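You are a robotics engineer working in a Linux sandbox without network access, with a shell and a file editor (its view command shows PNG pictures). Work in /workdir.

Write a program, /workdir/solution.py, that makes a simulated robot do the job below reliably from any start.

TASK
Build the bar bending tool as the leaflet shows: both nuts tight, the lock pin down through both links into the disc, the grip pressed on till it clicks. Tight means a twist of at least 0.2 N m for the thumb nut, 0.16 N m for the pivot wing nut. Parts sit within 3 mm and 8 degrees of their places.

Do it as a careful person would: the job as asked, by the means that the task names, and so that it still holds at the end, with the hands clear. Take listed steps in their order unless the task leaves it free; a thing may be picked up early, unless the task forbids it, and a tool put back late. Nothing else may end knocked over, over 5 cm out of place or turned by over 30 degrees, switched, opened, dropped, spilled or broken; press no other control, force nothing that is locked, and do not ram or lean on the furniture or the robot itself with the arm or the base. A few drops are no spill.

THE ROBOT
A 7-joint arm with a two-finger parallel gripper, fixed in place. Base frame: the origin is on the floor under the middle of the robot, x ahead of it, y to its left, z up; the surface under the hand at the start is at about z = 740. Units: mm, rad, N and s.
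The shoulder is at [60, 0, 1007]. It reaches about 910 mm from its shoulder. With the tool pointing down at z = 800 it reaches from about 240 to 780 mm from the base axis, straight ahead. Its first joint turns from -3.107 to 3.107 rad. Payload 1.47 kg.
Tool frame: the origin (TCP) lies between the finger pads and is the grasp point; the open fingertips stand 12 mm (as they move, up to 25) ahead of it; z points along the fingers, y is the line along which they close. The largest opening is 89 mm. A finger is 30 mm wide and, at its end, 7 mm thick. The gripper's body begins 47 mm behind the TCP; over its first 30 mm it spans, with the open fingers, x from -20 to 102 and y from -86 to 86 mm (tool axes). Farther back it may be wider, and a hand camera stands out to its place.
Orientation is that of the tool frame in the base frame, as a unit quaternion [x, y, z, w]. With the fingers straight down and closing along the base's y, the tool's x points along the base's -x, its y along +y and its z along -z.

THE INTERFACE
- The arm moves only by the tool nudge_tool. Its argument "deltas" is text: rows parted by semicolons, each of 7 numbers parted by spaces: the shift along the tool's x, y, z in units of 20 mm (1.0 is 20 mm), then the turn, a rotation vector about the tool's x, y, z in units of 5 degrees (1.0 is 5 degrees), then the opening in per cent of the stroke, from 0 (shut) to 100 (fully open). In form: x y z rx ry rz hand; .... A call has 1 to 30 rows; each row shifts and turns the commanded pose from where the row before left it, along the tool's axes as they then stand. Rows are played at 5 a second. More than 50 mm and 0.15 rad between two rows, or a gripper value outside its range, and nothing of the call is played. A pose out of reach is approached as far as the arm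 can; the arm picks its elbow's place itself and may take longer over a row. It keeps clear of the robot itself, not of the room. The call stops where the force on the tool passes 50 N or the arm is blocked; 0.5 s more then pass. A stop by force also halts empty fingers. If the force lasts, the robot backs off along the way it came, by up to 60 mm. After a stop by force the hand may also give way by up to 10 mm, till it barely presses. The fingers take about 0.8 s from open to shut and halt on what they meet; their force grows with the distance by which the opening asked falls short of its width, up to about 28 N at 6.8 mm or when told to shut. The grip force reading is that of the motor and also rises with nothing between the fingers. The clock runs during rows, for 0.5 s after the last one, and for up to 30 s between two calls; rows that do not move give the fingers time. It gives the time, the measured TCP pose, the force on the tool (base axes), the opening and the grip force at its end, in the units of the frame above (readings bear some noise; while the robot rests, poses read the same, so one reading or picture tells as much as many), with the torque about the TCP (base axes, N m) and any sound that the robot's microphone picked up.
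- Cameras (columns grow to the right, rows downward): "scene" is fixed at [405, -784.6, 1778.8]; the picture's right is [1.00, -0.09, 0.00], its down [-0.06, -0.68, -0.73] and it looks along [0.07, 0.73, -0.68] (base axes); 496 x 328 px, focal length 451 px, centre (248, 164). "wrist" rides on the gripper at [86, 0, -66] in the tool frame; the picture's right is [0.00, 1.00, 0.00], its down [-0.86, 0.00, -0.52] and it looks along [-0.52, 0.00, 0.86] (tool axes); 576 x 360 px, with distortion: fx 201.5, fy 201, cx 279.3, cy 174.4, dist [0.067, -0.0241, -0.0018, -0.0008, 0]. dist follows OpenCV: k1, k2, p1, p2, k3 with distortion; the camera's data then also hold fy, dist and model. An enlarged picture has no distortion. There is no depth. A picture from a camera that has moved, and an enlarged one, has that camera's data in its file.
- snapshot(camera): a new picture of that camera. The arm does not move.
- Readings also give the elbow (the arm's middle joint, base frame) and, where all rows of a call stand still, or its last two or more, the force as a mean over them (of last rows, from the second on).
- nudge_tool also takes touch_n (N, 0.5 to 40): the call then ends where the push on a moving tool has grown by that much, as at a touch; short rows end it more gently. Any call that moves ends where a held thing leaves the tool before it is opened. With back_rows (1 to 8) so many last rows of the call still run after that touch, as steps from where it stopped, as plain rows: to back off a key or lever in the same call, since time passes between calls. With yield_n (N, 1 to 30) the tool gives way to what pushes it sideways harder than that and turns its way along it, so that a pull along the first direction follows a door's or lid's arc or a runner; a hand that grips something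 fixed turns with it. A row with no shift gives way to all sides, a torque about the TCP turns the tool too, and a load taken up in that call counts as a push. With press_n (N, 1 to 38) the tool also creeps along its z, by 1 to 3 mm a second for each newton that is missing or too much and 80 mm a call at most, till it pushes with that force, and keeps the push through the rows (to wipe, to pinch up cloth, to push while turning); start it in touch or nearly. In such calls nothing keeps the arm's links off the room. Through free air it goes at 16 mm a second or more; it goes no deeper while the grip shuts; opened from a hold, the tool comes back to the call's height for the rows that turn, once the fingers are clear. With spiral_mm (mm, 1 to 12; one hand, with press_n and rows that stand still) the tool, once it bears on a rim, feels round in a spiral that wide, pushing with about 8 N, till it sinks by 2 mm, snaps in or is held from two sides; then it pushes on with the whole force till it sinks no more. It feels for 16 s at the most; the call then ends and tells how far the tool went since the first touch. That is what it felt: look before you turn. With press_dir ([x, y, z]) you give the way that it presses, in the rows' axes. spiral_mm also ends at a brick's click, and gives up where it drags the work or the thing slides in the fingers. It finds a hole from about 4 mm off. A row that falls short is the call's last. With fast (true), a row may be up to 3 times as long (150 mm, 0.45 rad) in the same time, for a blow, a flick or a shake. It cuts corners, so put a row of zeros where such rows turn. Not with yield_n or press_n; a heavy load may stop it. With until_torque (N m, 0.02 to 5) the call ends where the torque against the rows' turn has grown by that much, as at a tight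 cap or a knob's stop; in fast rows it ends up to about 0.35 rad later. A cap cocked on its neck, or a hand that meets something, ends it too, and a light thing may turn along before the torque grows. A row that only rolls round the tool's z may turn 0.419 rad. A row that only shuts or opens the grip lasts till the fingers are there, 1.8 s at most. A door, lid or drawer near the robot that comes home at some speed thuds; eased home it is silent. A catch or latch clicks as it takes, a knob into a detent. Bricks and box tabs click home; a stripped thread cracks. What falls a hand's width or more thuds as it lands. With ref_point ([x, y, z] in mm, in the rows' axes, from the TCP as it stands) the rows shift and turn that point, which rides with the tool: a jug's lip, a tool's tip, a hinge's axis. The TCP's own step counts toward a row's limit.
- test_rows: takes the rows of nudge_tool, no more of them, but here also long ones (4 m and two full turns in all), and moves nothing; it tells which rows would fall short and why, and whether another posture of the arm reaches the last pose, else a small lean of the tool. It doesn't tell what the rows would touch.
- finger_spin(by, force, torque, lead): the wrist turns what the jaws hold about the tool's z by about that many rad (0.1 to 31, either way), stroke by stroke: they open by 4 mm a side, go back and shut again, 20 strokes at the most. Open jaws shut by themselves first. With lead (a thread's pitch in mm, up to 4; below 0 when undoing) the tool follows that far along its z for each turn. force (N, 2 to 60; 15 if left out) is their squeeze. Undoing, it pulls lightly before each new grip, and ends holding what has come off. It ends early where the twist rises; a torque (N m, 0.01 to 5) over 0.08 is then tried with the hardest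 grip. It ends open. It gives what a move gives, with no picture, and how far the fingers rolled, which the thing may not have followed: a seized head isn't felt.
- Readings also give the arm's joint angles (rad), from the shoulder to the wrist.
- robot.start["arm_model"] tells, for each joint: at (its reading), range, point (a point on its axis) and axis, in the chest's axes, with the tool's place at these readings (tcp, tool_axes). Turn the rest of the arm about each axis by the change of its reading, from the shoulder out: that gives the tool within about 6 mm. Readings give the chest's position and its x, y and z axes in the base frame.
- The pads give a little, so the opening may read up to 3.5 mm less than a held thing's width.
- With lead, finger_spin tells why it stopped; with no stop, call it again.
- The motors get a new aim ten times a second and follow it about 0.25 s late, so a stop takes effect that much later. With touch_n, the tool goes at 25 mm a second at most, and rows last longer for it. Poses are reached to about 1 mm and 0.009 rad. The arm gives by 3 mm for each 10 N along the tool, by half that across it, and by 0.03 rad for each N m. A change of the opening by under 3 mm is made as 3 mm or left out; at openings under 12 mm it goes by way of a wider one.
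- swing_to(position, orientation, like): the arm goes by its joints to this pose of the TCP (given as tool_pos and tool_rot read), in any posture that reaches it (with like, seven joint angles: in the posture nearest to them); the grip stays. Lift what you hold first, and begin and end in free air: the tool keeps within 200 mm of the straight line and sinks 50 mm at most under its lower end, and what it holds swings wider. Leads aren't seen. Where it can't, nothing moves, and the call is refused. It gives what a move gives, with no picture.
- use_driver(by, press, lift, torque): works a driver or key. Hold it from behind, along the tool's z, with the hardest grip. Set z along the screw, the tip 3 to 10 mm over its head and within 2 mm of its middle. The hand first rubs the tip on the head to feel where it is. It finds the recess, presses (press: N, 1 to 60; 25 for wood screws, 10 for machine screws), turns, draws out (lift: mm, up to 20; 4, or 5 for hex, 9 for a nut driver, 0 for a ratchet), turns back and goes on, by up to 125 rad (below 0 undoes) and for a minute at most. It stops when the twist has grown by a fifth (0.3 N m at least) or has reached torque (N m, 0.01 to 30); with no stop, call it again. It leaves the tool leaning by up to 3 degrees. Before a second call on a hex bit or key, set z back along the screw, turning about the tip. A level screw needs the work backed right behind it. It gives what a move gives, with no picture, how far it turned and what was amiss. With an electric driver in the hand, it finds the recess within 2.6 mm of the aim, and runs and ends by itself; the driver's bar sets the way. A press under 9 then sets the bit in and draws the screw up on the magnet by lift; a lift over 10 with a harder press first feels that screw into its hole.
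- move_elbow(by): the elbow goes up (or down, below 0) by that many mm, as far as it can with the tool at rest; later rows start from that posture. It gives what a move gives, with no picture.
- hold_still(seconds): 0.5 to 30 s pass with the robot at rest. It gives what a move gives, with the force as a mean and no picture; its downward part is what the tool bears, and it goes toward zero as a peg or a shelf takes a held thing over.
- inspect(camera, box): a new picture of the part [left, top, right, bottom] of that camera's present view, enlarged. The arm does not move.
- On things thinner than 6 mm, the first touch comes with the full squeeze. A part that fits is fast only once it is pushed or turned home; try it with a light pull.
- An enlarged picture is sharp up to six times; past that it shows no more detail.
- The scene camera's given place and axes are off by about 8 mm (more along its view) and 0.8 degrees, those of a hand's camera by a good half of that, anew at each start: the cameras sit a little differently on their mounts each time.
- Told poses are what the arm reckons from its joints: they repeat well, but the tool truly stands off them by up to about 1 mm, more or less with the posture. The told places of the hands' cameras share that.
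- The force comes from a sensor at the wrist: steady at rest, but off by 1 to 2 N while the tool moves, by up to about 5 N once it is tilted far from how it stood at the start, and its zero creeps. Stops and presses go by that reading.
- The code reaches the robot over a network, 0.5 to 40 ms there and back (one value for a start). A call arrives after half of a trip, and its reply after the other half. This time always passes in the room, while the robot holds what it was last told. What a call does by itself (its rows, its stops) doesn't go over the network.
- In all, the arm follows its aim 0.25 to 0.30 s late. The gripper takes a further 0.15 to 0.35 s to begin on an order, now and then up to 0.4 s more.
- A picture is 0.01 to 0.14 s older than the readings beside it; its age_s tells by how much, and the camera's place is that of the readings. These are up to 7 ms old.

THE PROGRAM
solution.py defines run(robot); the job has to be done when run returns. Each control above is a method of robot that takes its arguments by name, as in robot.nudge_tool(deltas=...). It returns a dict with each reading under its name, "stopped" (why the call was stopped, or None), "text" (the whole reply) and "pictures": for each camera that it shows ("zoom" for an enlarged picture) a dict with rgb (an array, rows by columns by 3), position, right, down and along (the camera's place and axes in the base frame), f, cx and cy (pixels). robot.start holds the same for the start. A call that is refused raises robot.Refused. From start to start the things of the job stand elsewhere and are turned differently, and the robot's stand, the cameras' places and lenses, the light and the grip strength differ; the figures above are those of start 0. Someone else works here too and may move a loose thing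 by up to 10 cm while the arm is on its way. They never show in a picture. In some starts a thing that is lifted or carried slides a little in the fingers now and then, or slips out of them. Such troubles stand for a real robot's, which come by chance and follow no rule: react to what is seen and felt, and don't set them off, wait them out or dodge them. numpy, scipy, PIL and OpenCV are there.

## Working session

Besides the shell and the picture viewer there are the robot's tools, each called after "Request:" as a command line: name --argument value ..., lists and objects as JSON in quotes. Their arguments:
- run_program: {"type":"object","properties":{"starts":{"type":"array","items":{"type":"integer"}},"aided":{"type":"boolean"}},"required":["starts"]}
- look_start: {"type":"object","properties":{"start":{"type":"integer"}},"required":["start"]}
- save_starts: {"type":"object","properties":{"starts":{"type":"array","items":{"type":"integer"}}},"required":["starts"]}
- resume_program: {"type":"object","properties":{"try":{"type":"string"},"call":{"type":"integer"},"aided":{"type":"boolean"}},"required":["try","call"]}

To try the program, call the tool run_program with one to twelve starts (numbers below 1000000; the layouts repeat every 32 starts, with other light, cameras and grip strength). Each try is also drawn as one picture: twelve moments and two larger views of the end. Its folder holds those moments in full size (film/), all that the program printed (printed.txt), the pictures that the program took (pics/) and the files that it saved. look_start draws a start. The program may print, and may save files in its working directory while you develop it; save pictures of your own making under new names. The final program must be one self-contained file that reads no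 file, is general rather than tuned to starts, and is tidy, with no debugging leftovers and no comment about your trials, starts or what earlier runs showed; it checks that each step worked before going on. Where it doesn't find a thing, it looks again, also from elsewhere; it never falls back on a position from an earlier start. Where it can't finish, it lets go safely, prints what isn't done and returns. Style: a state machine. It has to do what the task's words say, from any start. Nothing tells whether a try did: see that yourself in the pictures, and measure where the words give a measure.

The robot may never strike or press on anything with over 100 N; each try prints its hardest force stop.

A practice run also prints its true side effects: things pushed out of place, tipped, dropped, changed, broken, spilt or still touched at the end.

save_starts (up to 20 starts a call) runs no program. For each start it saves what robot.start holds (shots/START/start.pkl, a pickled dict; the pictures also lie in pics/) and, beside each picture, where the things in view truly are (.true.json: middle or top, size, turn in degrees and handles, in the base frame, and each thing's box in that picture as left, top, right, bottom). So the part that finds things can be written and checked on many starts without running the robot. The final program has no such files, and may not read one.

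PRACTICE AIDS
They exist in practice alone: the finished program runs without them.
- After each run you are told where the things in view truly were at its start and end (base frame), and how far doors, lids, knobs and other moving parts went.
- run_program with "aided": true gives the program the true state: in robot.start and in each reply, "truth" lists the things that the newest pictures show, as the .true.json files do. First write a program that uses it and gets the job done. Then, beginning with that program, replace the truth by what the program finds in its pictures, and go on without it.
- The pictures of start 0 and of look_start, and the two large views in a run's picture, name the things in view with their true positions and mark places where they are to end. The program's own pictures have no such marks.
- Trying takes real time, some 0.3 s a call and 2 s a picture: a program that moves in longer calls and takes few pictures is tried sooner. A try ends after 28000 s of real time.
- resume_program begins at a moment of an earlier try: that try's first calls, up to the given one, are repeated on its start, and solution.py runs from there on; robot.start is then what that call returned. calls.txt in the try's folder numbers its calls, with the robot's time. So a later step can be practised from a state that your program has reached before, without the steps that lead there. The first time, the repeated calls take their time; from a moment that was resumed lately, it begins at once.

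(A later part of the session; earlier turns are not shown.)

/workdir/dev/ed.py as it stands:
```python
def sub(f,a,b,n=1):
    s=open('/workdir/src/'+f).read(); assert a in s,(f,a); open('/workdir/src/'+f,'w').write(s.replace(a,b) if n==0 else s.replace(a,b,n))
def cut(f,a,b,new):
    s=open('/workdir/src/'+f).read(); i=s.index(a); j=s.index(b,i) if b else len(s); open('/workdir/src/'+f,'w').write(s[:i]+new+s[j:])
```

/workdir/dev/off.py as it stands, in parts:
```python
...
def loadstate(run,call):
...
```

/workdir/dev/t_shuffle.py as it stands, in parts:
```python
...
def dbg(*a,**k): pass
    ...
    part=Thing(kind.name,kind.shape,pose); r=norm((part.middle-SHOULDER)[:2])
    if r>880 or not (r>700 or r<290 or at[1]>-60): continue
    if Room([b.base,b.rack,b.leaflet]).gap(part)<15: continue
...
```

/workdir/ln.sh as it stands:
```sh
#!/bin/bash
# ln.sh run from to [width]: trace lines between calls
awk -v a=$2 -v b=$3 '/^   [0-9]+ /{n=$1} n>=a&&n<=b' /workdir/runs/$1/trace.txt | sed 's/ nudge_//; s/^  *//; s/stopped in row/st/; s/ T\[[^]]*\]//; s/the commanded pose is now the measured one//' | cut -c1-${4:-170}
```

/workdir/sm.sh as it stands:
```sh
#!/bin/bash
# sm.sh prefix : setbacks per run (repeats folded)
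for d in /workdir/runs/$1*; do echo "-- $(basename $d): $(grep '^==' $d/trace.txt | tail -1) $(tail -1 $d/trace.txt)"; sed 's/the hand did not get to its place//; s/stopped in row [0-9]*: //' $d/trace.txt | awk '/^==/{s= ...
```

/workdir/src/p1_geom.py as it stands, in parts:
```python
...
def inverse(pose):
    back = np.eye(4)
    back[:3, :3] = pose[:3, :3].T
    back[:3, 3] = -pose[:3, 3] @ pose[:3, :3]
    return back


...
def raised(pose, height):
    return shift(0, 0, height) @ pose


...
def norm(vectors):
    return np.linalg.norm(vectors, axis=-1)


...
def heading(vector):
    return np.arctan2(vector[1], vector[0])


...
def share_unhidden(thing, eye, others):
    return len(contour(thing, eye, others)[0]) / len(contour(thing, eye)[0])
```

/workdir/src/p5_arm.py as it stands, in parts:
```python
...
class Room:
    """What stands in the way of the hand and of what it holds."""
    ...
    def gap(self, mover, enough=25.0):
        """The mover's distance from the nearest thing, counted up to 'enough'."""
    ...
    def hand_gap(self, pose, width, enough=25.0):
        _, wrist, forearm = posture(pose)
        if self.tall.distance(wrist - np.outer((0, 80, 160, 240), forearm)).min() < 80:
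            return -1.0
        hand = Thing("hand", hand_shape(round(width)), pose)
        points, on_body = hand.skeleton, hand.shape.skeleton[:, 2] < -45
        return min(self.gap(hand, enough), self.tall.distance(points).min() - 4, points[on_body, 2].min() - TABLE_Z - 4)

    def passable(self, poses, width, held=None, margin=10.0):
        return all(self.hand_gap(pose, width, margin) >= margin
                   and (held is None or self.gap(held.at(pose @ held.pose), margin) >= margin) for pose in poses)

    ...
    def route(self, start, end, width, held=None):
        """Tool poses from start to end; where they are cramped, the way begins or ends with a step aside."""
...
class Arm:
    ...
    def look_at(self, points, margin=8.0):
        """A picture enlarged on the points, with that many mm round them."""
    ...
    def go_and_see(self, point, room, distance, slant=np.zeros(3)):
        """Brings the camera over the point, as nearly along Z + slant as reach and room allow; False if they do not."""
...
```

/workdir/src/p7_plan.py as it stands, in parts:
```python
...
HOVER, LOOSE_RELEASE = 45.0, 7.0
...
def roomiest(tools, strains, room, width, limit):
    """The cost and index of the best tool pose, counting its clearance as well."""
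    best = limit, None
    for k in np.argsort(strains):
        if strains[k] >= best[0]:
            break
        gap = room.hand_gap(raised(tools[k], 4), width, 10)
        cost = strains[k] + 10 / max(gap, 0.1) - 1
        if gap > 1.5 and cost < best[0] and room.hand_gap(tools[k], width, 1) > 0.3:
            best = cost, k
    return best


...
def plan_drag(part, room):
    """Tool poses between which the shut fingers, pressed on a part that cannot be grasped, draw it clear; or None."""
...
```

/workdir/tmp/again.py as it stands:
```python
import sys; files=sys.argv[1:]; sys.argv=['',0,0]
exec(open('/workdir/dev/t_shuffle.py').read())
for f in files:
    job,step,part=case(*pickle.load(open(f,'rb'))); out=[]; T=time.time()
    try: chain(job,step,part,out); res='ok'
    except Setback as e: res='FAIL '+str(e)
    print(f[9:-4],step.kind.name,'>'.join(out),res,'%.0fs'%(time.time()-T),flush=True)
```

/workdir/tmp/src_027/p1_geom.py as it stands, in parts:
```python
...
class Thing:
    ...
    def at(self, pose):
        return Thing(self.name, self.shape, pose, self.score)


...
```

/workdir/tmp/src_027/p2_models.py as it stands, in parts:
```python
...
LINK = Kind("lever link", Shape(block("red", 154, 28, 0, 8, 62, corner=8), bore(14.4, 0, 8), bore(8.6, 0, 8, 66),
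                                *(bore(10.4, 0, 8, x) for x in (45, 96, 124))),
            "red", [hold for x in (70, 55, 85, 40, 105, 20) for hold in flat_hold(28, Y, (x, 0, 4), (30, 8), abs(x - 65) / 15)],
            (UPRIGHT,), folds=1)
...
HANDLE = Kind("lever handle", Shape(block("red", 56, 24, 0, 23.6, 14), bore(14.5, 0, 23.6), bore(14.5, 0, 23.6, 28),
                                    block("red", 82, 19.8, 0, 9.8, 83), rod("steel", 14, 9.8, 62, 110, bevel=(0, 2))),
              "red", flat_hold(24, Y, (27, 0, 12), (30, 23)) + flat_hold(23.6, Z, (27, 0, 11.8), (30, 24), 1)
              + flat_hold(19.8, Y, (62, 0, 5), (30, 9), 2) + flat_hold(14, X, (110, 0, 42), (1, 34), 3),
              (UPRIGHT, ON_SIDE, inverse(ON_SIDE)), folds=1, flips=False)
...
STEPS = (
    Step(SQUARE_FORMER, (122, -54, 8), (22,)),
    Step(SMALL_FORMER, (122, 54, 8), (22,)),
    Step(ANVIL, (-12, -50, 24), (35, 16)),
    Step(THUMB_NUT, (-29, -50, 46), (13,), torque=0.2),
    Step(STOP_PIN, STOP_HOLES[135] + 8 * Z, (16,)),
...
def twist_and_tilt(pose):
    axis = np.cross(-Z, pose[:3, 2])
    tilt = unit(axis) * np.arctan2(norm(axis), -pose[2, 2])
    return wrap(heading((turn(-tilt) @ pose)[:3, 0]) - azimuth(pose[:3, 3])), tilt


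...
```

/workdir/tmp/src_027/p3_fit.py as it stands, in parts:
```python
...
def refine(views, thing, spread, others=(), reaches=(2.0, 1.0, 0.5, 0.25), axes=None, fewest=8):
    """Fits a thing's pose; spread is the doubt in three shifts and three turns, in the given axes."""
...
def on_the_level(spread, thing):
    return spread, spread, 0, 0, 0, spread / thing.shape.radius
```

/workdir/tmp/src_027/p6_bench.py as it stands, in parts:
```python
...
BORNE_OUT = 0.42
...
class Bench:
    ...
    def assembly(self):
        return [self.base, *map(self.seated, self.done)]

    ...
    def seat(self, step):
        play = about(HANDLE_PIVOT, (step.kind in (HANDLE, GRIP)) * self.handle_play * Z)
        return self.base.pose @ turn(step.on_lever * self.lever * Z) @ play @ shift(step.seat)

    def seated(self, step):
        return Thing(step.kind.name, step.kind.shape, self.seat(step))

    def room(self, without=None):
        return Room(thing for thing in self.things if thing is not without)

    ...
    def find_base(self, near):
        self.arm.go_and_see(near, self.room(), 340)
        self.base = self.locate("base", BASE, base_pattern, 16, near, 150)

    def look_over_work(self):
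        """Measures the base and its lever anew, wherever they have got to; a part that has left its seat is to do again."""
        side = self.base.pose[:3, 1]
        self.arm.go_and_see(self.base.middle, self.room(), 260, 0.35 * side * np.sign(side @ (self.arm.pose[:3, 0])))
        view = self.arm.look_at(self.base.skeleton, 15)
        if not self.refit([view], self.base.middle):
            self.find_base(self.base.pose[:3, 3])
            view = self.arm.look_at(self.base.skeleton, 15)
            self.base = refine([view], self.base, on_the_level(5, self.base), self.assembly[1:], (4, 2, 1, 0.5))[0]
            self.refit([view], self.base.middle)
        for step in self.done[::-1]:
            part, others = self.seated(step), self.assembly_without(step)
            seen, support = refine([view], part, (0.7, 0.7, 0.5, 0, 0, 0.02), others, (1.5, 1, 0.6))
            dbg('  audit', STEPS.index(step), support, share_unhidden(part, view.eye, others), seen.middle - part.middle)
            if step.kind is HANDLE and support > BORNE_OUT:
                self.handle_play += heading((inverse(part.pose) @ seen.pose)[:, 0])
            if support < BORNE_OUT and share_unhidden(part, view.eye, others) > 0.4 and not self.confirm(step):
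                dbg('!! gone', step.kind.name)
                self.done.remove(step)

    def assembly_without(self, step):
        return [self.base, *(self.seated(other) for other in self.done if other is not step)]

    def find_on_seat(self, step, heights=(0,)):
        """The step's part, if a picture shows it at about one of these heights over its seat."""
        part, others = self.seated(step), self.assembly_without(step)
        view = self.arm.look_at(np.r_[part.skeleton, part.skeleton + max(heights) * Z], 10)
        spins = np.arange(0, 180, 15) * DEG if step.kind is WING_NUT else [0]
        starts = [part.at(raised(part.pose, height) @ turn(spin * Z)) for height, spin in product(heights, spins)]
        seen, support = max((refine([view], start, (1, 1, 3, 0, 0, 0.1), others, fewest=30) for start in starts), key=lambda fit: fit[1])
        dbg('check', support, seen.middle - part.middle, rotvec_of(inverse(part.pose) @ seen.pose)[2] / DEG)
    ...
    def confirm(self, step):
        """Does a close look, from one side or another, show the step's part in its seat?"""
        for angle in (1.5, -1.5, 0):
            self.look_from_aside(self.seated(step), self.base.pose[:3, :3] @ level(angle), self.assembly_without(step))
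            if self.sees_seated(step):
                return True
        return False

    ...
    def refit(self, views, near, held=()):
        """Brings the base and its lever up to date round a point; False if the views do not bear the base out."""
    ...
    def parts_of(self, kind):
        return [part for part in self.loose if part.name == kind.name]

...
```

```bash
cd /workdir && cat > tmp/e.py <<'E'
exec(open('/workdir/dev/ed.py').read())
sub('p7_plan.py','''and room.hand_gap(tools[k], width, 1) > 0.3:
''','''and room.passable([tools[k]], width, margin=0.3) and room.passable([raised(tools[k], HOVER)], width, margin=2):
''')
E
python3 tmp/e.py; export OMP_NUM_THREADS=1 OPENBLAS_NUM_THREADS=1; python3 tmp/again.py tmp/case_2_98.pkl; python3 - <<'E'
exec(open('/workdir/dev/off.py').read())
job=loadstate('027_start7',572); b=job.bench; plan=job.plan; arm=job.arm
part=min(b.loose,key=lambda p:norm(p.middle-plan.part.middle)); room=b.room(part)
T=time.time(); r=room.route(arm.aim,raised(plan.part.pose@plan.grasp,45),28); print(len(r),time.time()-T); print(np.array(r)[:,:3,3].round().tolist())
job=loadstate('027_start16',411); b=job.bench; part=b.parts_of(LINK)[0]
T=time.time(); w=plan_drag(part,b.room(part)); print(w[0][:3,3],w[1][:3,3],twist_and_tilt(w[0]),time.time()-T)
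E
grep -h "audit" runs/027*/trace.txt | awk '{k=$2; if($4>0.4){n[k]++; s[k]+=$3; if(!(k in m)||$3<m[k])m[k]=$3; if($3<0.42)l[k]++} else h[k]++} END{for(k=0;k<20;k++)printf "%d n%d mean %.2f min %.2f low %d hidden %d\n",k,n[k],s[k]/(n[k]+1e-9),m[k],l[k],h[k]}'
```

```text
2_98 large former seat ok 1s
12 0.5262455940246582
[[680.0, 300.0, 897.0], [686.0, 289.0, 882.0], [691.0, 279.0, 868.0], [696.0, 269.0, 854.0], [701.0, 259.0, 840.0], [706.0, 248.0, 825.0], [711.0, 238.0, 811.0], [711.0, 238.0, 811.0], [706.0, 264.0, 811.0], [702.0, 291.0, 811.0], [697.0, 317.0, 811.0], [697.0, 317.0, 811.0]]
[ 814.45 -318.24  772.81] [ 734.69 -312.05  772.81] (np.float64(-1.5727386243172878), array([-0.23, -0.55,  0.  ])) 2.430349588394165
0 n100 mean 0.85 min 0.69 low 0 hidden 0
1 n100 mean 0.61 min 0.54 low 0 hidden 0
2 n100 mean 0.63 min 0.44 low 0 hidden 0
3 n100 mean 0.74 min 0.65 low 0 hidden 0
4 n99 mean 0.71 min 0.00 low 11 hidden 0
5 n99 mean 0.55 min 0.38 low 6 hidden 0
6 n98 mean 0.68 min 0.57 low 0 hidden 0
7 n94 mean 0.70 min 0.48 low 0 hidden 0
8 n61 mean 0.68 min 0.51 low 0 hidden 32
9 n85 mean 0.64 min 0.47 low 0 hidden 0
10 n54 mean 0.69 min 0.47 low 0 hidden 31
11 n45 mean 0.72 min 0.51 low 0 hidden 31
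12 n35 mean 0.72 min 0.49 low 0 hidden 31
13 n27 mean 0.70 min 0.60 low 0 hidden 31
14 n44 mean 0.71 min 0.49 low 0 hidden 6
15 n31 mean 0.71 min 0.55 low 0 hidden 0
16 n24 mean 0.70 min 0.50 low 0 hidden 0
17 n12 mean 0.44 min 0.38 low 2 hidden 0
18 n12 mean 0.73 min 0.37 low 1 hidden 0
19 n6 mean 0.64 min 0.00 low 2 hidden 0
```

```bash
cd /workdir && cat > tmp/e.py <<'E'
exec(open('/workdir/dev/ed.py').read())
cut('p6_bench.py','    def look_over_work(self):','    def assembly_without','''    def look_over_work(self):
        """Measures the base and its lever anew, wherever they have got to; a part that has left its seat is to do again."""
        def overview():
            return self.arm.look_at(np.concatenate([part.skeleton for part in self.assembly]), 15)

        side = self.base.pose[:3, 1]
        self.arm.go_and_see(self.base.middle, self.room(), 260, 0.35 * side * np.sign(side @ (self.arm.pose[:3, 0])))
        view = overview()
        if not self.refit([view], self.base.middle):
            self.find_base(self.base.pose[:3, 3])
            view = overview()
            self.base = refine([view], self.base, on_the_level(5, self.base), self.assembly[1:], (4, 2, 1, 0.5))[0]
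            self.refit([view], self.base.middle)
        for step in filter(self.free_to_leave, self.done[::-1]):
            part, others = self.seated(step), self.assembly_without(step)
            seen, support = refine([view], part, (0.7, 0.7, 0.5, 0, 0, 0.02), others, (1.5, 1, 0.6))
            dbg('  audit', STEPS.index(step), support, share_unhidden(part, view.eye, others), seen.middle - part.middle)
            if support < BORNE_OUT and share_unhidden(part, view.eye, others) > 0.4 and not self.confirm(step):
                dbg('!! gone', step.kind.name)
                self.done.remove(step)
        for step in (step for step in self.done if step.kind is HANDLE):
            seen, support = refine([view], self.seated(step), (0.7, 0.7, 0.5, 0, 0, 0.02), self.assembly_without(step), (1.5, 1, 0.6))
            self.handle_play += heading((inverse(self.seat(step)) @ seen.pose)[:, 0]) * (support > BORNE_OUT)

    def free_to_leave(self, step):
        """Is the step's part neither screwed fast nor under a later one?"""
        later = Room(self.seated(other) for other in self.done if STEPS.index(other) > STEPS.index(step))
        return not step.torque and later.gap(self.seated(step).at(raised(self.seat(step), 3))) >= 0

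''')
E
python3 tmp/e.py; python3 - <<'E'
exec(open('/workdir/dev/off.py').read())
b=loadstate('027_start7',572).bench
for k in range(1,21):
    b.done=list(STEPS[:k]); print(k-1,[STEPS.index(s) for s in b.done if b.free_to_leave(s)])
E
./mk.sh; rm tmp/case_*; export OMP_NUM_THREADS=1 OPENBLAS_NUM_THREADS=1; sed -i 's/if r>880 or not (r>700 or r<290 or at\[1\]>-60): continue/if r>865 or not (r>760 or r<250 or (at[1]>-60 and abs(at[0])<300)): continue/' dev/t_shuffle.py; nohup nice timeout 2000 python3 dev/t_shuffle.py 3 400 > tmp/sh3.txt 2>&1 &
```

```text
0 [0]
1 [0, 1]
2 [0, 1, 2]
3 [0, 1]
4 [0, 1, 4]
5 [0, 1, 4, 5]
6 [0, 1, 5, 6]
7 [0, 1, 6, 7]
8 [0, 1, 6, 7, 8]
9 [0, 1, 6, 7, 9]
10 [0, 1, 6, 7, 9, 10]
11 [0, 1, 6, 7, 9, 10, 11]
12 [0, 1, 6, 7, 9, 10, 11, 12]
13 [0, 1, 6, 7, 9, 11, 12, 13]
14 [0, 1, 6, 7, 9, 13, 14]
15 [0, 1, 6, 7, 15]
16 [0, 1, 6, 7, 16]
17 [0, 1, 6, 7]
18 [0, 1, 6, 7, 18]
19 [0, 1, 6, 7, 18, 19]
```

Request:
run_program --starts '[7,16,9,12,13,18,19,20]' --aided true

```text
start 7: the program ran to its end; ended at 1227 s after 626 calls; force stops 1, the hardest at 50 N; side effects: none; picture: runs/028_start7/film.png
truly, at the start (base frame, mm): bender base middle [401.0, 356.0, 783.0], turned -50.0 degrees; anvil block middle [-13.0, 569.0, 751.0], turned 59.0 degrees; plain stop pin middle [153.0, 670.0, 771.0], turned -49.0 degrees; plain stop pin middle [179.0, 640.0, 771.0], turned -49.0 degrees; stop roller middle [85.0, 432.0, 753.0], turned 99.0 degrees; stop roller middle [189.0, 295.0, 753.0], turned -121.0 degrees; lever link middle [556.0, 172.0, 744.0], turned 9.0 degrees; lever link middle [347.0, 164.0, 744.0], turned 157.0 degrees; large former middle [260.0, 737.0, 752.0], turned -17.0 degrees; shouldered pin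 middle [60.0, 634.0, 760.0], turned -108.0 degrees; shouldered pin middle [224.0, 264.0, 760.0], turned -168.0 degrees; shouldered pin middle [91.0, 531.0, 760.0], turned -122.0 degrees; pressure roller middle [296.0, 273.0, 752.0], turned -12.0 degrees; lever handle middle [479.0, 39.0, 771.0], turned -29.0 degrees; thrust washer middle [99.0, 702.0, 744.0], turned 12.0 degrees; lock pin middle [249.0, 340.0, 747.0], turned -107.0 degrees
truly, at the end (base frame, mm): bender base middle [401.0, 356.0, 783.0], turned -50.0 degrees; anvil block middle [321.0, 372.0, 775.0], turned 131.0 degrees; plain stop pin middle [371.0, 454.0, 775.0], turned -94.0 degrees; plain stop pin middle [362.0, 338.0, 775.0], turned -92.0 degrees; stop roller middle [371.0, 454.0, 777.0], turned 70.0 degrees; stop roller middle [362.0, 338.0, 777.0], turned 149.0 degrees; lever link middle [407.0, 349.0, 800.0], turned -49.0 degrees; lever link middle [408.0, 349.0, 768.0], turned -49.0 degrees; large former middle [367.0, 396.0, 784.0], turned -81.0 degrees; shouldered pin middle [397.0, 362.0, 784.0], turned -67.0 degrees; shouldered pin middle [430.0, 323.0, 784.0], turned 173.0 degrees; shouldered pin middle [448.0, 302.0, 784.0], turned 99.0 degrees; pressure roller middle [397.0, 362.0, 784.0], turned 74.0 degrees; lever handle middle [465.0, 282.0, 803.0], turned -49.0 degrees; thrust washer middle [367.0, 396.0, 808.0], turned 38.0 degrees; lock pin middle [249.0, 340.0, 747.0], turned -107.0 degrees
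Not done: wing nut, lock pin, grip.

start 16: the program ran to its end; ended at 1129 s after 617 calls; force stops 0; side effects: none; picture: runs/028_start16/film.png
truly, at the start (base frame, mm): bender base middle [670.0, -62.0, 783.0], turned -90.0 degrees; anvil block middle [557.0, 107.0, 751.0], turned -103.0 degrees; plain stop pin middle [735.0, 335.0, 771.0], turned -90.0 degrees; plain stop pin middle [735.0, 295.0, 771.0], turned -90.0 degrees; stop roller middle [605.0, 180.0, 753.0], turned 9.0 degrees; stop roller middle [511.0, 240.0, 753.0], turned -89.0 degrees; lever link middle [516.0, -253.0, 744.0], turned -85.0 degrees; lever link middle [842.0, -355.0, 744.0], turned -54.0 degrees; large former middle [453.0, 185.0, 752.0], turned 99.0 degrees; shouldered pin middle [697.0, 100.0, 760.0], turned -93.0 degrees; shouldered pin middle [652.0, 303.0, 760.0], turned 15.0 degrees; shouldered pin middle [645.0, 221.0, 760.0], turned -100.0 degrees; pressure roller middle [636.0, 124.0, 752.0], turned 153.0 degrees; lever handle middle [697.0, -321.0, 771.0], turned -101.0 degrees; thrust washer middle [527.0, 288.0, 744.0], turned -160.0 degrees; lock pin middle [800.0, 337.0, 747.0], turned -6.0 degrees
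truly, at the end (base frame, mm): bender base middle [670.0, -62.0, 783.0], turned -90.0 degrees; anvil block middle [620.0, 3.0, 775.0], turned -90.0 degrees; plain stop pin middle [629.0, -51.0, 775.0], turned 150.0 degrees; plain stop pin middle [711.0, 32.0, 775.0], turned -105.0 degrees; stop roller middle [711.0, 31.0, 777.0], turned -7.0 degrees; stop roller middle [629.0, -50.0, 777.0], turned 167.0 degrees; lever link middle [670.0, -72.0, 768.0], turned -90.0 degrees; lever link middle [842.0, -355.0, 744.0], turned -54.0 degrees; large former middle [670.0, -9.0, 784.0], turned 69.0 degrees; shouldered pin middle [670.0, -134.0, 784.0], turned 124.0 degrees; shouldered pin middle [670.0, -54.0, 784.0], turned -104.0 degrees; shouldered pin middle [670.0, -106.0, 784.0], turned -131.0 degrees; pressure roller middle [636.0, 124.0, 752.0], turned 153.0 degrees; lever handle middle [697.0, -321.0, 771.0], turned -101.0 degrees; thrust washer middle [527.0, 288.0, 744.0], turned -160.0 degrees; lock pin middle [800.0, 337.0, 747.0], turned -6.0 degrees
Not done: shouldered pin, pressure roller, lever handle, lever link, thrust washer, wing nut, lock pin, grip.

start 9: the program ran to its end; ended at 1057 s after 593 calls; force stops 0; side effects: none; picture: runs/028_start9/film.png
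truly, at the start (base frame, mm): bender base middle [523.0, -186.0, 783.0], turned -88.0 degrees; anvil block middle [322.0, 123.0, 751.0], turned -70.0 degrees; plain stop pin middle [585.0, 235.0, 771.0], turned -90.0 degrees; plain stop pin middle [585.0, 195.0, 771.0], turned -90.0 degrees; stop roller middle [652.0, 103.0, 753.0], turned -114.0 degrees; stop roller middle [528.0, 7.0, 753.0], turned 77.0 degrees; lever link middle [714.0, -477.0, 744.0], turned 6.0 degrees; lever link middle [539.0, -485.0, 744.0], turned -8.0 degrees; large former middle [716.0, 144.0, 752.0], turned 89.0 degrees; shouldered pin middle [476.0, 269.0, 760.0], turned -39.0 degrees; shouldered pin middle [373.0, 33.0, 760.0], turned 79.0 degrees; shouldered pin middle [401.0, -80.0, 760.0], turned -129.0 degrees; pressure roller middle [446.0, 146.0, 752.0], turned 22.0 degrees; lever handle middle [361.0, -259.0, 771.0], turned 95.0 degrees; thrust washer middle [423.0, 30.0, 744.0], turned -158.0 degrees; lock pin middle [339.0, -101.0, 747.0], turned 28.0 degrees
truly, at the end (base frame, mm): bender base middle [523.0, -186.0, 783.0], turned -88.0 degrees; anvil block middle [470.0, -124.0, 775.0], turned 92.0 degrees; plain stop pin middle [482.0, -176.0, 775.0], turned -122.0 degrees; plain stop pin middle [560.0, -91.0, 775.0], turned -118.0 degrees; stop roller middle [560.0, -91.0, 777.0], turned -141.0 degrees; stop roller middle [482.0, -176.0, 777.0], turned 16.0 degrees; lever link middle [523.0, -196.0, 800.0], turned -88.0 degrees; lever link middle [523.0, -196.0, 768.0], turned -88.0 degrees; large former middle [521.0, -134.0, 784.0], turned 61.0 degrees; shouldered pin middle [524.0, -231.0, 784.0], turned -98.0 degrees; shouldered pin middle [525.0, -258.0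, 784.0], turned -8.0 degrees; shouldered pin middle [522.0, -179.0, 784.0], turned 158.0 degrees; pressure roller middle [522.0, -179.0, 784.0], turned -81.0 degrees; lever handle middle [526.0, -286.0, 803.0], turned -88.0 degrees; thrust washer middle [521.0, -134.0, 808.0], turned 113.0 degrees; lock pin middle [523.0, -200.0, 787.0], turned 117.0 degrees
The bending tool is built.

start 12: the program ran to its end; ended at 1331 s after 702 calls; force stops 0; side effects: none; picture: runs/028_start12/film.png
truly, at the start (base frame, mm): bender base middle [622.0, -115.0, 783.0], turned -90.0 degrees; anvil block middle [867.0, 177.0, 751.0], turned 92.0 degrees; plain stop pin middle [688.0, 324.0, 771.0], turned -94.0 degrees; plain stop pin middle [686.0, 284.0, 771.0], turned -94.0 degrees; stop roller middle [414.0, -37.0, 753.0], turned 43.0 degrees; stop roller middle [435.0, 253.0, 753.0], turned -103.0 degrees; lever link middle [721.0, -473.0, 744.0], turned 52.0 degrees; lever link middle [606.0, -488.0, 744.0], turned 96.0 degrees; large former middle [535.0, 118.0, 752.0], turned -112.0 degrees; shouldered pin middle [572.0, 338.0, 760.0], turned -173.0 degrees; shouldered pin middle [563.0, 255.0, 760.0], turned -100.0 degrees; shouldered pin middle [448.0, 23.0, 760.0], turned -109.0 degrees; pressure roller middle [754.0, 336.0, 752.0], turned -121.0 degrees; lever handle middle [463.0, -211.0, 771.0], turned -147.0 degrees; thrust washer middle [498.0, 294.0, 744.0], turned 25.0 degrees; lock pin middle [452.0, 153.0, 747.0], turned 93.0 degrees
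truly, at the end (base frame, mm): bender base middle [622.0, -115.0, 783.0], turned -90.0 degrees; anvil block middle [571.0, -51.0, 775.0], turned -90.0 degrees; plain stop pin middle [580.0, -103.0, 775.0], turned -103.0 degrees; plain stop pin middle [663.0, -21.0, 775.0], turned -104.0 degrees; stop roller middle [580.0, -103.0, 777.0], turned 104.0 degrees; stop roller middle [663.0, -21.0, 777.0], turned -132.0 degrees; lever link middle [621.0, -124.0, 800.0], turned -90.0 degrees; lever link middle [621.0, -124.0, 768.0], turned -90.0 degrees; large former middle [622.0, -62.0, 784.0], turned -127.0 degrees; shouldered pin middle [621.0, -186.0, 784.0], turned 63.0 degrees; shouldered pin middle [622.0, -107.0, 784.0], turned -170.0 degrees; shouldered pin middle [621.0, -158.0, 784.0], turned -123.0 degrees; pressure roller middle [622.0, -108.0, 784.0], turned 116.0 degrees; lever handle middle [622.0, -213.0, 803.0], turned -90.0 degrees; thrust washer middle [621.0, -62.0, 808.0], turned -97.0 degrees; lock pin middle [621.0, -128.0, 787.0], turned 101.0 degrees
The bending tool is built.

start 13: the program ran to its end; ended at 1892 s after 1189 calls; force stops 0; side effects: none; picture: runs/028_start13/film.png
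truly, at the start (base frame, mm): bender base middle [483.0, -193.0, 783.0], turned -91.0 degrees; anvil block middle [315.0, -202.0, 751.0], turned 5.0 degrees; plain stop pin middle [535.0, 185.0, 771.0], turned -90.0 degrees; plain stop pin middle [535.0, 145.0, 771.0], turned -90.0 degrees; stop roller middle [595.0, 24.0, 753.0], turned 81.0 degrees; stop roller middle [285.0, -20.0, 753.0], turned 43.0 degrees; lever link middle [417.0, -413.0, 744.0], turned -34.0 degrees; lever link middle [283.0, -606.0, 744.0], turned 94.0 degrees; large former middle [284.0, 169.0, 752.0], turned 167.0 degrees; shouldered pin middle [307.0, 244.0, 760.0], turned -40.0 degrees; shouldered pin middle [291.0, 98.0, 760.0], turned 53.0 degrees; shouldered pin middle [399.0, 186.0, 760.0], turned 108.0 degrees; pressure roller middle [434.0, 125.0, 752.0], turned 3.0 degrees; lever handle middle [515.0, -582.0, 771.0], turned -93.0 degrees; thrust washer middle [626.0, 104.0, 744.0], turned -164.0 degrees; lock pin middle [366.0, -18.0, 747.0], turned -109.0 degrees
truly, at the end (base frame, mm): bender base middle [482.0, -194.0, 783.0], turned -91.0 degrees; anvil block middle [434.0, -128.0, 775.0], turned -91.0 degrees; plain stop pin middle [442.0, -181.0, 775.0], turned -105.0 degrees; plain stop pin middle [525.0, -101.0, 775.0], turned -136.0 degrees; stop roller middle [442.0, -181.0, 777.0], turned 20.0 degrees; stop roller middle [525.0, -101.0, 777.0], turned -4.0 degrees; lever link middle [482.0, -204.0, 768.0], turned -91.0 degrees; lever link middle [283.0, -606.0, 744.0], turned 94.0 degrees; large former middle [484.0, -142.0, 784.0], turned 66.0 degrees; shouldered pin middle [524.0, -190.0, 778.0], turned -90.0 degrees; shouldered pin middle [481.0, -266.0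, 784.0], turned -58.0 degrees; shouldered pin middle [482.0, -238.0, 784.0], turned 54.0 degrees; pressure roller middle [523.0, -190.0, 779.0], turned -90.0 degrees; lever handle middle [480.0, -294.0, 803.0], turned -92.0 degrees; thrust washer middle [626.0, 104.0, 744.0], turned -164.0 degrees; lock pin middle [366.0, -18.0, 748.0], turned -109.0 degrees
Not done: shouldered pin, pressure roller, lever link, thrust washer, wing nut, lock pin, grip.

start 18: the program ran to its end; ended at 1302 s after 736 calls; force stops 0; side effects: none; picture: runs/028_start18/film.png
truly, at the start (base frame, mm): bender base middle [484.0, 8.0, 783.0], turned -89.0 degrees; anvil block middle [354.0, -91.0, 751.0], turned -46.0 degrees; plain stop pin middle [585.0, 385.0, 771.0], turned -90.0 degrees; plain stop pin middle [585.0, 345.0, 771.0], turned -90.0 degrees; stop roller middle [426.0, 202.0, 753.0], turned -80.0 degrees; stop roller middle [553.0, 450.0, 753.0], turned 56.0 degrees; lever link middle [569.0, -331.0, 744.0], turned -68.0 degrees; lever link middle [483.0, -365.0, 744.0], turned -88.0 degrees; large former middle [660.0, 256.0, 752.0], turned 100.0 degrees; shouldered pin middle [756.0, 284.0, 760.0], turned 25.0 degrees; shouldered pin middle [644.0, 389.0, 760.0], turned 105.0 degrees; shouldered pin middle [721.0, 299.0, 760.0], turned -173.0 degrees; pressure roller middle [497.0, 369.0, 752.0], turned -8.0 degrees; lever handle middle [484.0, -215.0, 771.0], turned -178.0 degrees; thrust washer middle [478.0, 430.0, 744.0], turned -171.0 degrees; lock pin middle [348.0, 20.0, 747.0], turned -111.0 degrees
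truly, at the end (base frame, mm): bender base middle [484.0, 8.0, 783.0], turned -89.0 degrees; anvil block middle [433.0, 72.0, 775.0], turned 91.0 degrees; plain stop pin middle [443.0, 18.0, 775.0], turned -118.0 degrees; plain stop pin middle [523.0, 102.0, 775.0], turned -88.0 degrees; stop roller middle [523.0, 103.0, 777.0], turned -97.0 degrees; stop roller middle [443.0, 19.0, 777.0], turned -62.0 degrees; lever link middle [485.0, -1.0, 768.0], turned -88.0 degrees; lever link middle [485.0, -2.0, 800.0], turned -89.0 degrees; large former middle [483.0, 60.0, 784.0], turned 56.0 degrees; shouldered pin middle [487.0, -64.0, 784.0], turned -123.0 degrees; shouldered pin middle [485.0, 16.0, 784.0], turned 167.0 degrees; shouldered pin middle [485.0, -36.0, 784.0], turned 148.0 degrees; pressure roller middle [485.0, 16.0, 784.0], turned -111.0 degrees; lever handle middle [487.0, -90.0, 803.0], turned -89.0 degrees; thrust washer middle [483.0, 60.0, 808.0], turned -125.0 degrees; lock pin middle [485.0, -6.0, 787.0], turned -145.0 degrees
The bending tool is built.

start 19: the program ran to its end; ended at 1305 s after 687 calls; force stops 0; side effects: none; picture: runs/028_start19/film.png
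truly, at the start (base frame, mm): bender base middle [497.0, 257.0, 783.0], turned -43.0 degrees; anvil block middle [309.0, 176.0, 751.0], turned 75.0 degrees; plain stop pin middle [255.0, 560.0, 771.0], turned -43.0 degrees; plain stop pin middle [284.0, 533.0, 771.0], turned -43.0 degrees; stop roller middle [312.0, 313.0, 753.0], turned 48.0 degrees; stop roller middle [232.0, 402.0, 753.0], turned -32.0 degrees; lever link middle [820.0, 125.0, 744.0], turned -139.0 degrees; lever link middle [820.0, -9.0, 744.0], turned 47.0 degrees; large former middle [77.0, 417.0, 752.0], turned -67.0 degrees; shouldered pin middle [159.0, 373.0, 760.0], turned 19.0 degrees; shouldered pin middle [369.0, 370.0, 760.0], turned -75.0 degrees; shouldered pin middle [212.0, 438.0, 760.0], turned 44.0 degrees; pressure roller middle [486.0, 62.0, 752.0], turned 111.0 degrees; lever handle middle [640.0, 83.0, 771.0], turned -65.0 degrees; thrust washer middle [315.0, 384.0, 744.0], turned 160.0 degrees; lock pin middle [400.0, 546.0, 747.0], turned 25.0 degrees
truly, at the end (base frame, mm): bender base middle [497.0, 257.0, 783.0], turned -43.0 degrees; anvil block middle [416.0, 265.0, 775.0], turned -43.0 degrees; plain stop pin middle [461.0, 235.0, 775.0], turned -74.0 degrees; plain stop pin middle [457.0, 351.0, 775.0], turned -58.0 degrees; stop roller middle [458.0, 351.0, 777.0], turned 35.0 degrees; stop roller middle [460.0, 236.0, 777.0], turned -36.0 degrees; lever link middle [505.0, 251.0, 768.0], turned -42.0 degrees; lever link middle [504.0, 251.0, 800.0], turned -43.0 degrees; large former middle [459.0, 293.0, 784.0], turned -125.0 degrees; shouldered pin middle [492.0, 263.0, 784.0], turned -99.0 degrees; shouldered pin middle [551.0, 209.0, 784.0], turned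 -166.0 degrees; shouldered pin middle [530.0, 228.0, 784.0], turned -9.0 degrees; pressure roller middle [492.0, 262.0, 784.0], turned 84.0 degrees; lever handle middle [569.0, 190.0, 803.0], turned -44.0 degrees; thrust washer middle [459.0, 293.0, 808.0], turned 56.0 degrees; lock pin middle [507.0, 248.0, 787.0], turned 58.0 degrees
The bending tool is built.

start 20: the program ran to its end; ended at 1130 s after 631 calls; force stops 0; side effects: none; picture: runs/028_start20/film.png
truly, at the start (base frame, mm): bender base middle [513.0, -181.0, 783.0], turned -104.0 degrees; anvil block middle [363.0, -183.0, 751.0], turned 93.0 degrees; plain stop pin middle [585.0, 235.0, 771.0], turned -90.0 degrees; plain stop pin middle [585.0, 195.0, 771.0], turned -90.0 degrees; stop roller middle [321.0, 101.0, 753.0], turned 1.0 degrees; stop roller middle [639.0, 202.0, 753.0], turned -120.0 degrees; lever link middle [624.0, -460.0, 744.0], turned 5.0 degrees; lever link middle [333.0, -407.0, 744.0], turned 93.0 degrees; large former middle [752.0, 145.0, 752.0], turned 29.0 degrees; shouldered pin middle [392.0, 104.0, 760.0], turned 179.0 degrees; shouldered pin middle [378.0, -119.0, 760.0], turned 46.0 degrees; shouldered pin middle [509.0, 52.0, 760.0], turned -6.0 degrees; pressure roller middle [448.0, 129.0, 752.0], turned -117.0 degrees; lever handle middle [470.0, -482.0, 771.0], turned 113.0 degrees; thrust washer middle [387.0, 288.0, 744.0], turned -64.0 degrees; lock pin middle [653.0, 120.0, 747.0], turned -93.0 degrees
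truly, at the end (base frame, mm): bender base middle [513.0, -181.0, 783.0], turned -104.0 degrees; anvil block middle [481.0, -107.0, 775.0], turned -104.0 degrees; plain stop pin middle [476.0, -160.0, 775.0], turned -135.0 degrees; plain stop pin middle [576.0, -100.0, 775.0], turned -118.0 degrees; stop roller middle [476.0, -160.0, 777.0], turned -104.0 degrees; stop roller middle [576.0, -100.0, 777.0], turned -149.0 degrees; lever link middle [511.0, -190.0, 800.0], turned -104.0 degrees; lever link middle [511.0, -190.0, 768.0], turned -103.0 degrees; large former middle [526.0, -130.0, 784.0], turned -44.0 degrees; shouldered pin middle [515.0, -174.0, 784.0], turned 61.0 degrees; shouldered pin middle [503.0, -224.0, 784.0], turned 37.0 degrees; shouldered pin middle [497.0, -251.0, 784.0], turned -113.0 degrees; pressure roller middle [515.0, -174.0, 784.0], turned 154.0 degrees; lever handle middle [489.0, -277.0, 803.0], turned -105.0 degrees; thrust washer middle [526.0, -130.0, 808.0], turned -123.0 degrees; lock pin middle [510.0, -194.0, 787.0], turned -153.0 degrees
The bending tool is built.
```

```bash
cd /workdir && ./sm.sh 028 20; wc -l tmp/sh3.txt; grep -c drag tmp/sh3.txt; grep -v " ok " tmp/sh3.txt
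```

```text
-- 028_start12: == FINISH 20 @701 real 2160.91 cpu 140.93 pics 240
   0 @98 TAKE the square former is not where it was
   4 @251 CHOOSE a second look does not show the plain stop pin
   7 @315 ALIGN  (the held thing left the tool)
   13 @454 CHECK the pressure roller is not seen in its place
-- 028_start13: == FINISH 10 shouldered pin @1188 real 2360.96 cpu 418.92 pics 611
   14 @431 gone pressure roller
   14 @431 gone shouldered pin
   10 @457 TAKE the fingers met something beside the shouldered pin @486
   10 @495 SEARCH no shouldered pin was found @583 @662 @779
   10 @871 TAKE the fingers met something beside the shouldered pin
   10 @879 SEARCH no shouldered pin was found @953 @1023 @1107
   10 @1186 CHOOSE a second look does not show the shouldered pin
-- 028_start16: == FINISH 12 shouldered pin @613 real 1337.12 cpu 208.73 pics 251
   8 @269 TAKE the fingers did not close on the lever link
   12 @364 ALIGN  (the held thing left the tool)
   12 @391 ALIGN the base is not as it was
   12 @425 PUT_ASIDE  (the held thing left the tool)
   12 @450 ALIGN the base is not as it was @474 @480 @512 @518 @550 @555 @603 @609
-- 028_start18: == FINISH 20 @735 real 1923.60 cpu 201.15 pics 295
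   0 @72 SEARCH no square former was found @150
-- 028_start19: == FINISH 20 @686 real 2820.70 cpu 110.46 pics 211
   2 @107 TAKE the anvil block slipped out of the fingers
   2 @122 TAKE the anvil block is not where it was
   6 @245 TAKE the stop roller slipped out of the fingers
   7 @281 ALIGN  (the held thing left the tool)
   14 @440 CHECK the lever handle is not seen in its place
   19 @645 INSERT the grip does not go home
-- 028_start20: == FINISH 20 @630 real 1814.25 cpu 121.79 pics 205
   19 @572 TAKE the grip is not where it was
-- 028_start7: == FINISH 17 wing nut @625 real 1447.54 cpu 237.78 pics 233
   17 @455 PUT_ASIDE  (out of reach)
   17 @459 REVIEW  (out of reach)
   17 @474 PUT_ASIDE  (out of reach)
   17 @486 TAKE the wing nut is not seen in the fingers
   17 @493 PUT_ASIDE the wing nut slipped out of the fingers
   17 @553 TAKE the fingers did not close on the wing nut
   17 @598 CHOOSE the wing nut cannot be grasped as its seat needs @603 @608 @613 @618 @623
-- 028_start9: == FINISH 20 @592 real 1690.69 cpu 102.96 pics 198
400 tmp/sh3.txt
58
14 6 anvil block [-307.  126.] r783 drag>drag>drag>drag>drag>drag FAIL too long 22s
194 1 lever link [409.  16.] r847 drag>drag>drag>drag>drag>drag FAIL too long 33s
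386 16 lever link [347. -26.] r784 drag>drag>drag>drag>drag>drag FAIL too long 27s
```

```bash
cd /workdir && ./ln.sh 028_start7 444 495 230 | grep -v "audit\|^lever\|^base\| pic \|still"
```

```text
444 t762.4 n17 {touch_n: 8} p[367.3,395.4,830.1] F[0.3,0.5,-0.3] w28.4/28.2 j7 -1.234 
insert False [-0.12 -0.    0.05]
445 t763.8 n1  p[367.2,395.3,830.1] F[0.3,0.5,0.1] w34.4/0.2 j7 -1.234 
446 t765.9 n8  p[367.7,395.2,890.4] F[0.5,0.4,-0.2] w34.4/0.0 j7 -1.286 
== CHECK 16 thrust washer @446
check 0.81 [ 0.13 -0.01 -0.09] 0.00
== CHOOSE 17 wing nut @447
448 t771.2 n23  p[675.6,309.1,909.9] F[1.0,0.5,-0.7] w0.0/20.9 j7 0.052 
seen [691. 317. 751.] ['wing nut/1/0 0.67', 'wing nut/1/0 0.67', 'wing nut/1/0 0.65', 'wing nut/1/0 0.49']
second 0.67
plan False 2.83 [-6.  0. 26.] [ 0.  0. -1.]
== TAKE 17 wing nut @449
450 t779.2 n13  p[697.1,317.2,810.8] F[0.3,0.2,-0.2] w28.0/0.0 j7 0.534 
hover 0.71 [0.18 0.03 0.  ]
452 t782.8 n15 {touch_n: 5} p[697.0,316.8,765.6] F[0.4,0.4,-0.2] w28.0/0.0 j7 0.534 
453 t783.9 n1  p[697.0,316.8,765.8] F[0.3,0.6,0.3] w18.8/27.6 j7 0.534 
454 t785.6 n6  p[697.2,316.7,811.0] F[0.3,0.4,-0.5] w18.8/28.1 j7 0.534 
in hand 0.71 [ 0.6   0.5  -0.76] [ 0.01 -0.21  0.02]
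== PUT_ASIDE 17 wing nut @455
456 t787.4 n30  p[695.9,316.6,896.0] F[0.4,0.6,-0.3] w18.8/27.7 j7 0.532 out of reach,approached as far as the arm can: row 4 (row 4: the arm is stretched; short by 24.0 mm and 0.0 rad)
!! PUT_ASIDE the hand did not get to its place (out of reach)
== RECOVER 17 wing nut @456
457 t788.7 n7 {touch_n: 20} p[694.6,316.2,904.6] F[0.5,0.4,-0.7] w18.8/28.3 j7 0.531 out of reach,approached as far as the arm can: row 3 (row 3: the arm is stretched; short by 5.0 mm and 0.0 rad)
458 t789.9 n1  p[694.6,316.2,904.7] F[0.4,0.5,-0.2] w24.8/0.0 j7 0.531 heard: thud
459 t790.8 n5  p[693.5,315.0,912.5] F[0.6,0.4,-0.2] w24.8/0.0 j7 0.529 out of reach,approached as far as the arm can: row 2 (row 2: the arm is stretched; short by 9.0 mm and 0.0 rad)
== REVIEW 17 wing nut @459
460 t792.1 n14  p[691.7,314.6,922.3] F[0.2,0.6,-0.2] w0.0/22.7 j7 0.531 out of reach,approached as far as the arm can: row 1 (row 1: the arm is stretched; short by 11.0 mm and 0.0 rad)
!! REVIEW the hand did not get to its place (out of reach)
== RECOVER 17 wing nut @460
461 t793.2 n2  p[690.5,313.3,929.2] F[0.3,0.6,-0.4] w0.0/23.3 j7 0.531 
== REVIEW 17 wing nut @461
462 t796.3 n12  p[385.2,341.1,967.4] F[0.6,0.6,-0.1] w0.0/22.6 j7 0.009 
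== SEARCH 17 wing nut @463
464 t799.7 n13  p[644.5,250.0,1026.9] F[1.7,0.3,-1.6] w0.0/23.3 j7 0.429 
seen [689. 316. 751.] ['wing nut/1/0 0.70', 'wing nut/1/0 0.70', 'wing nut/1/0 0.56', 'wing nut/-1/71 0.44']
== CHOOSE 17 wing nut @466
467 t802.7 n8  p[673.9,309.3,910.5] F[1.0,0.2,-0.8] w0.0/22.9 j7 0.054 
seen [689. 316. 751.] ['wing nut/1/0 0.69', 'wing nut/1/0 0.69', 'wing nut/1/0 0.52', 'wing nut/-1/72 0.31']
second 0.69
plan False 3.01 [ 6.  0. 26.] [ 0.  0. -1.]
== TAKE 17 wing nut @468
469 t810.5 n13  p[695.6,316.8,810.6] F[0.3,0.3,-0.4] w28.0/0.0 j7 0.543 
hover 0.69 [-0.27 -0.29  0.  ]
471 t814.1 n15 {touch_n: 5} p[695.2,315.9,766.5] F[0.5,0.4,0.0] w28.0/0.1 j7 0.541 
472 t815.4 n1  p[695.3,315.9,766.6] F[0.4,0.5,0.0] w18.8/28.3 j7 0.541 
473 t817.2 n6  p[695.4,315.7,811.4] F[0.5,0.4,-0.5] w18.8/27.9 j7 0.541 
in hand 0.71 [ 0.88 -0.49 -0.45] [-0.04 -0.21  0.05]
== PUT_ASIDE 17 wing nut @474
475 t819.0 n30  p[694.5,315.9,903.6] F[0.4,0.2,-0.9] w18.8/27.8 j7 0.541 out of reach,approached as far as the arm can: row 4 (row 4: the arm is stretched; short by 18.0 mm and 0.0 rad)
!! PUT_ASIDE the hand did not get to its place (out of reach)
== RECOVER 17 wing nut @475
476 t820.4 n6 {touch_n: 20} p[692.6,314.5,916.4] F[0.3,0.5,-0.3] w18.8/27.7 j7 0.543 out of reach,approached as far as the arm can: row 4 (row 4: the arm is stretched; short by 6.0 mm and 0.0 rad)
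477 t821.5 n1  p[692.6,314.6,916.4] F[0.4,0.5,-0.1] w24.8/0.1 j7 0.543 heard: thud
478 t822.5 n4  p[690.6,314.2,923.9] F[0.3,0.6,-0.5] w24.8/0.1 j7 0.543 out of reach,approached as far as the arm can: row 2 (row 2: the arm is stretched; short by 10.0 mm and 0.0 rad)
== REVIEW 17 wing nut @478
479 t825.6 n12  p[385.5,338.0,969.2] F[0.2,0.4,0.0] w0.0/23.4 j7 -0.003 
== SEARCH 17 wing nut @480
481 t828.9 n12  p[696.6,319.8,1039.1] F[0.8,0.1,-0.8] w0.0/22.2 j7 0.024 
seen [682. 296. 751.] ['wing nut/1/0 0.41', 'wing nut/1/0 0.37', 'wing nut/1/0 0.36', 'wing nut/-1/80 0.35']
seen [749. 420. 771.] ['grip/-1/-90 0.15', 'grip/1/0 0.11']
== CHOOSE 17 wing nut @484
485 t834.1 n19  p[644.8,256.3,902.6] F[1.1,0.3,-0.9] w0.0/22.6 j7 1.936 
seen [682. 296. 751.] ['wing nut/1/0 0.34', 'wing nut/1/0 0.33', 'wing nut/1/0 0.29', 'wing nut/-1/80 0.28']
made out wing nut 0.58 [678.38 290.18 748.21] [-0.04  0.8  -0.6 ]
second 0.58
plan False 5.78 [ 0.   15.76  0.97] [ 0.   -0.87  0.5 ]
== TAKE 17 wing nut @486
487 t848.6 n25  p[678.7,288.4,811.7] F[0.3,-0.2,-0.6] w54.0/0.1 j7 -0.572 
hover 0.59 [-0.36 -0.1   0.  ]
489 t852.2 n15 {touch_n: 5} p[677.6,288.3,766.3] F[0.5,-0.1,-0.6] w54.0/0.0 j7 -0.571 
490 t854.1 n1  p[677.9,288.4,767.1] F[0.4,-0.1,-0.5] w40.0/27.8 j7 -0.571 
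491 t855.6 n6  p[677.8,288.7,812.2] F[0.3,0.1,-0.7] w29.2/0.0 j7 -0.571 st 6: the held thing left the tool; 
in hand first 0.03
in hand 0.03 [-0.2   0.03 -0.1 ] [-0.01 -0.07  0.01]
!! TAKE the wing nut is not seen in the fingers
== RECOVER 17 wing nut @492
493 t859.8 n16 {touch_n: 20} p[676.8,288.6,887.9] F[0.4,0.0,-0.6] w0.0/22.7 j7 -0.571 
== PUT_ASIDE 17 wing nut @493
494 t865.6 n26  p[36.8,503.3,811.2] F[0.5,0.8,-0.1] w0.0/22.1 j7 0.318 
!! PUT_ASIDE the wing nut slipped out of the fingers
== RECOVER 17 wing nut @494
495 t867.9 n9  p[36.1,503.1,886.6] F[0.3,0.8,0.0] w0.0/22.6 j7 0.243 
== REVIEW 17 wing nut @495
```

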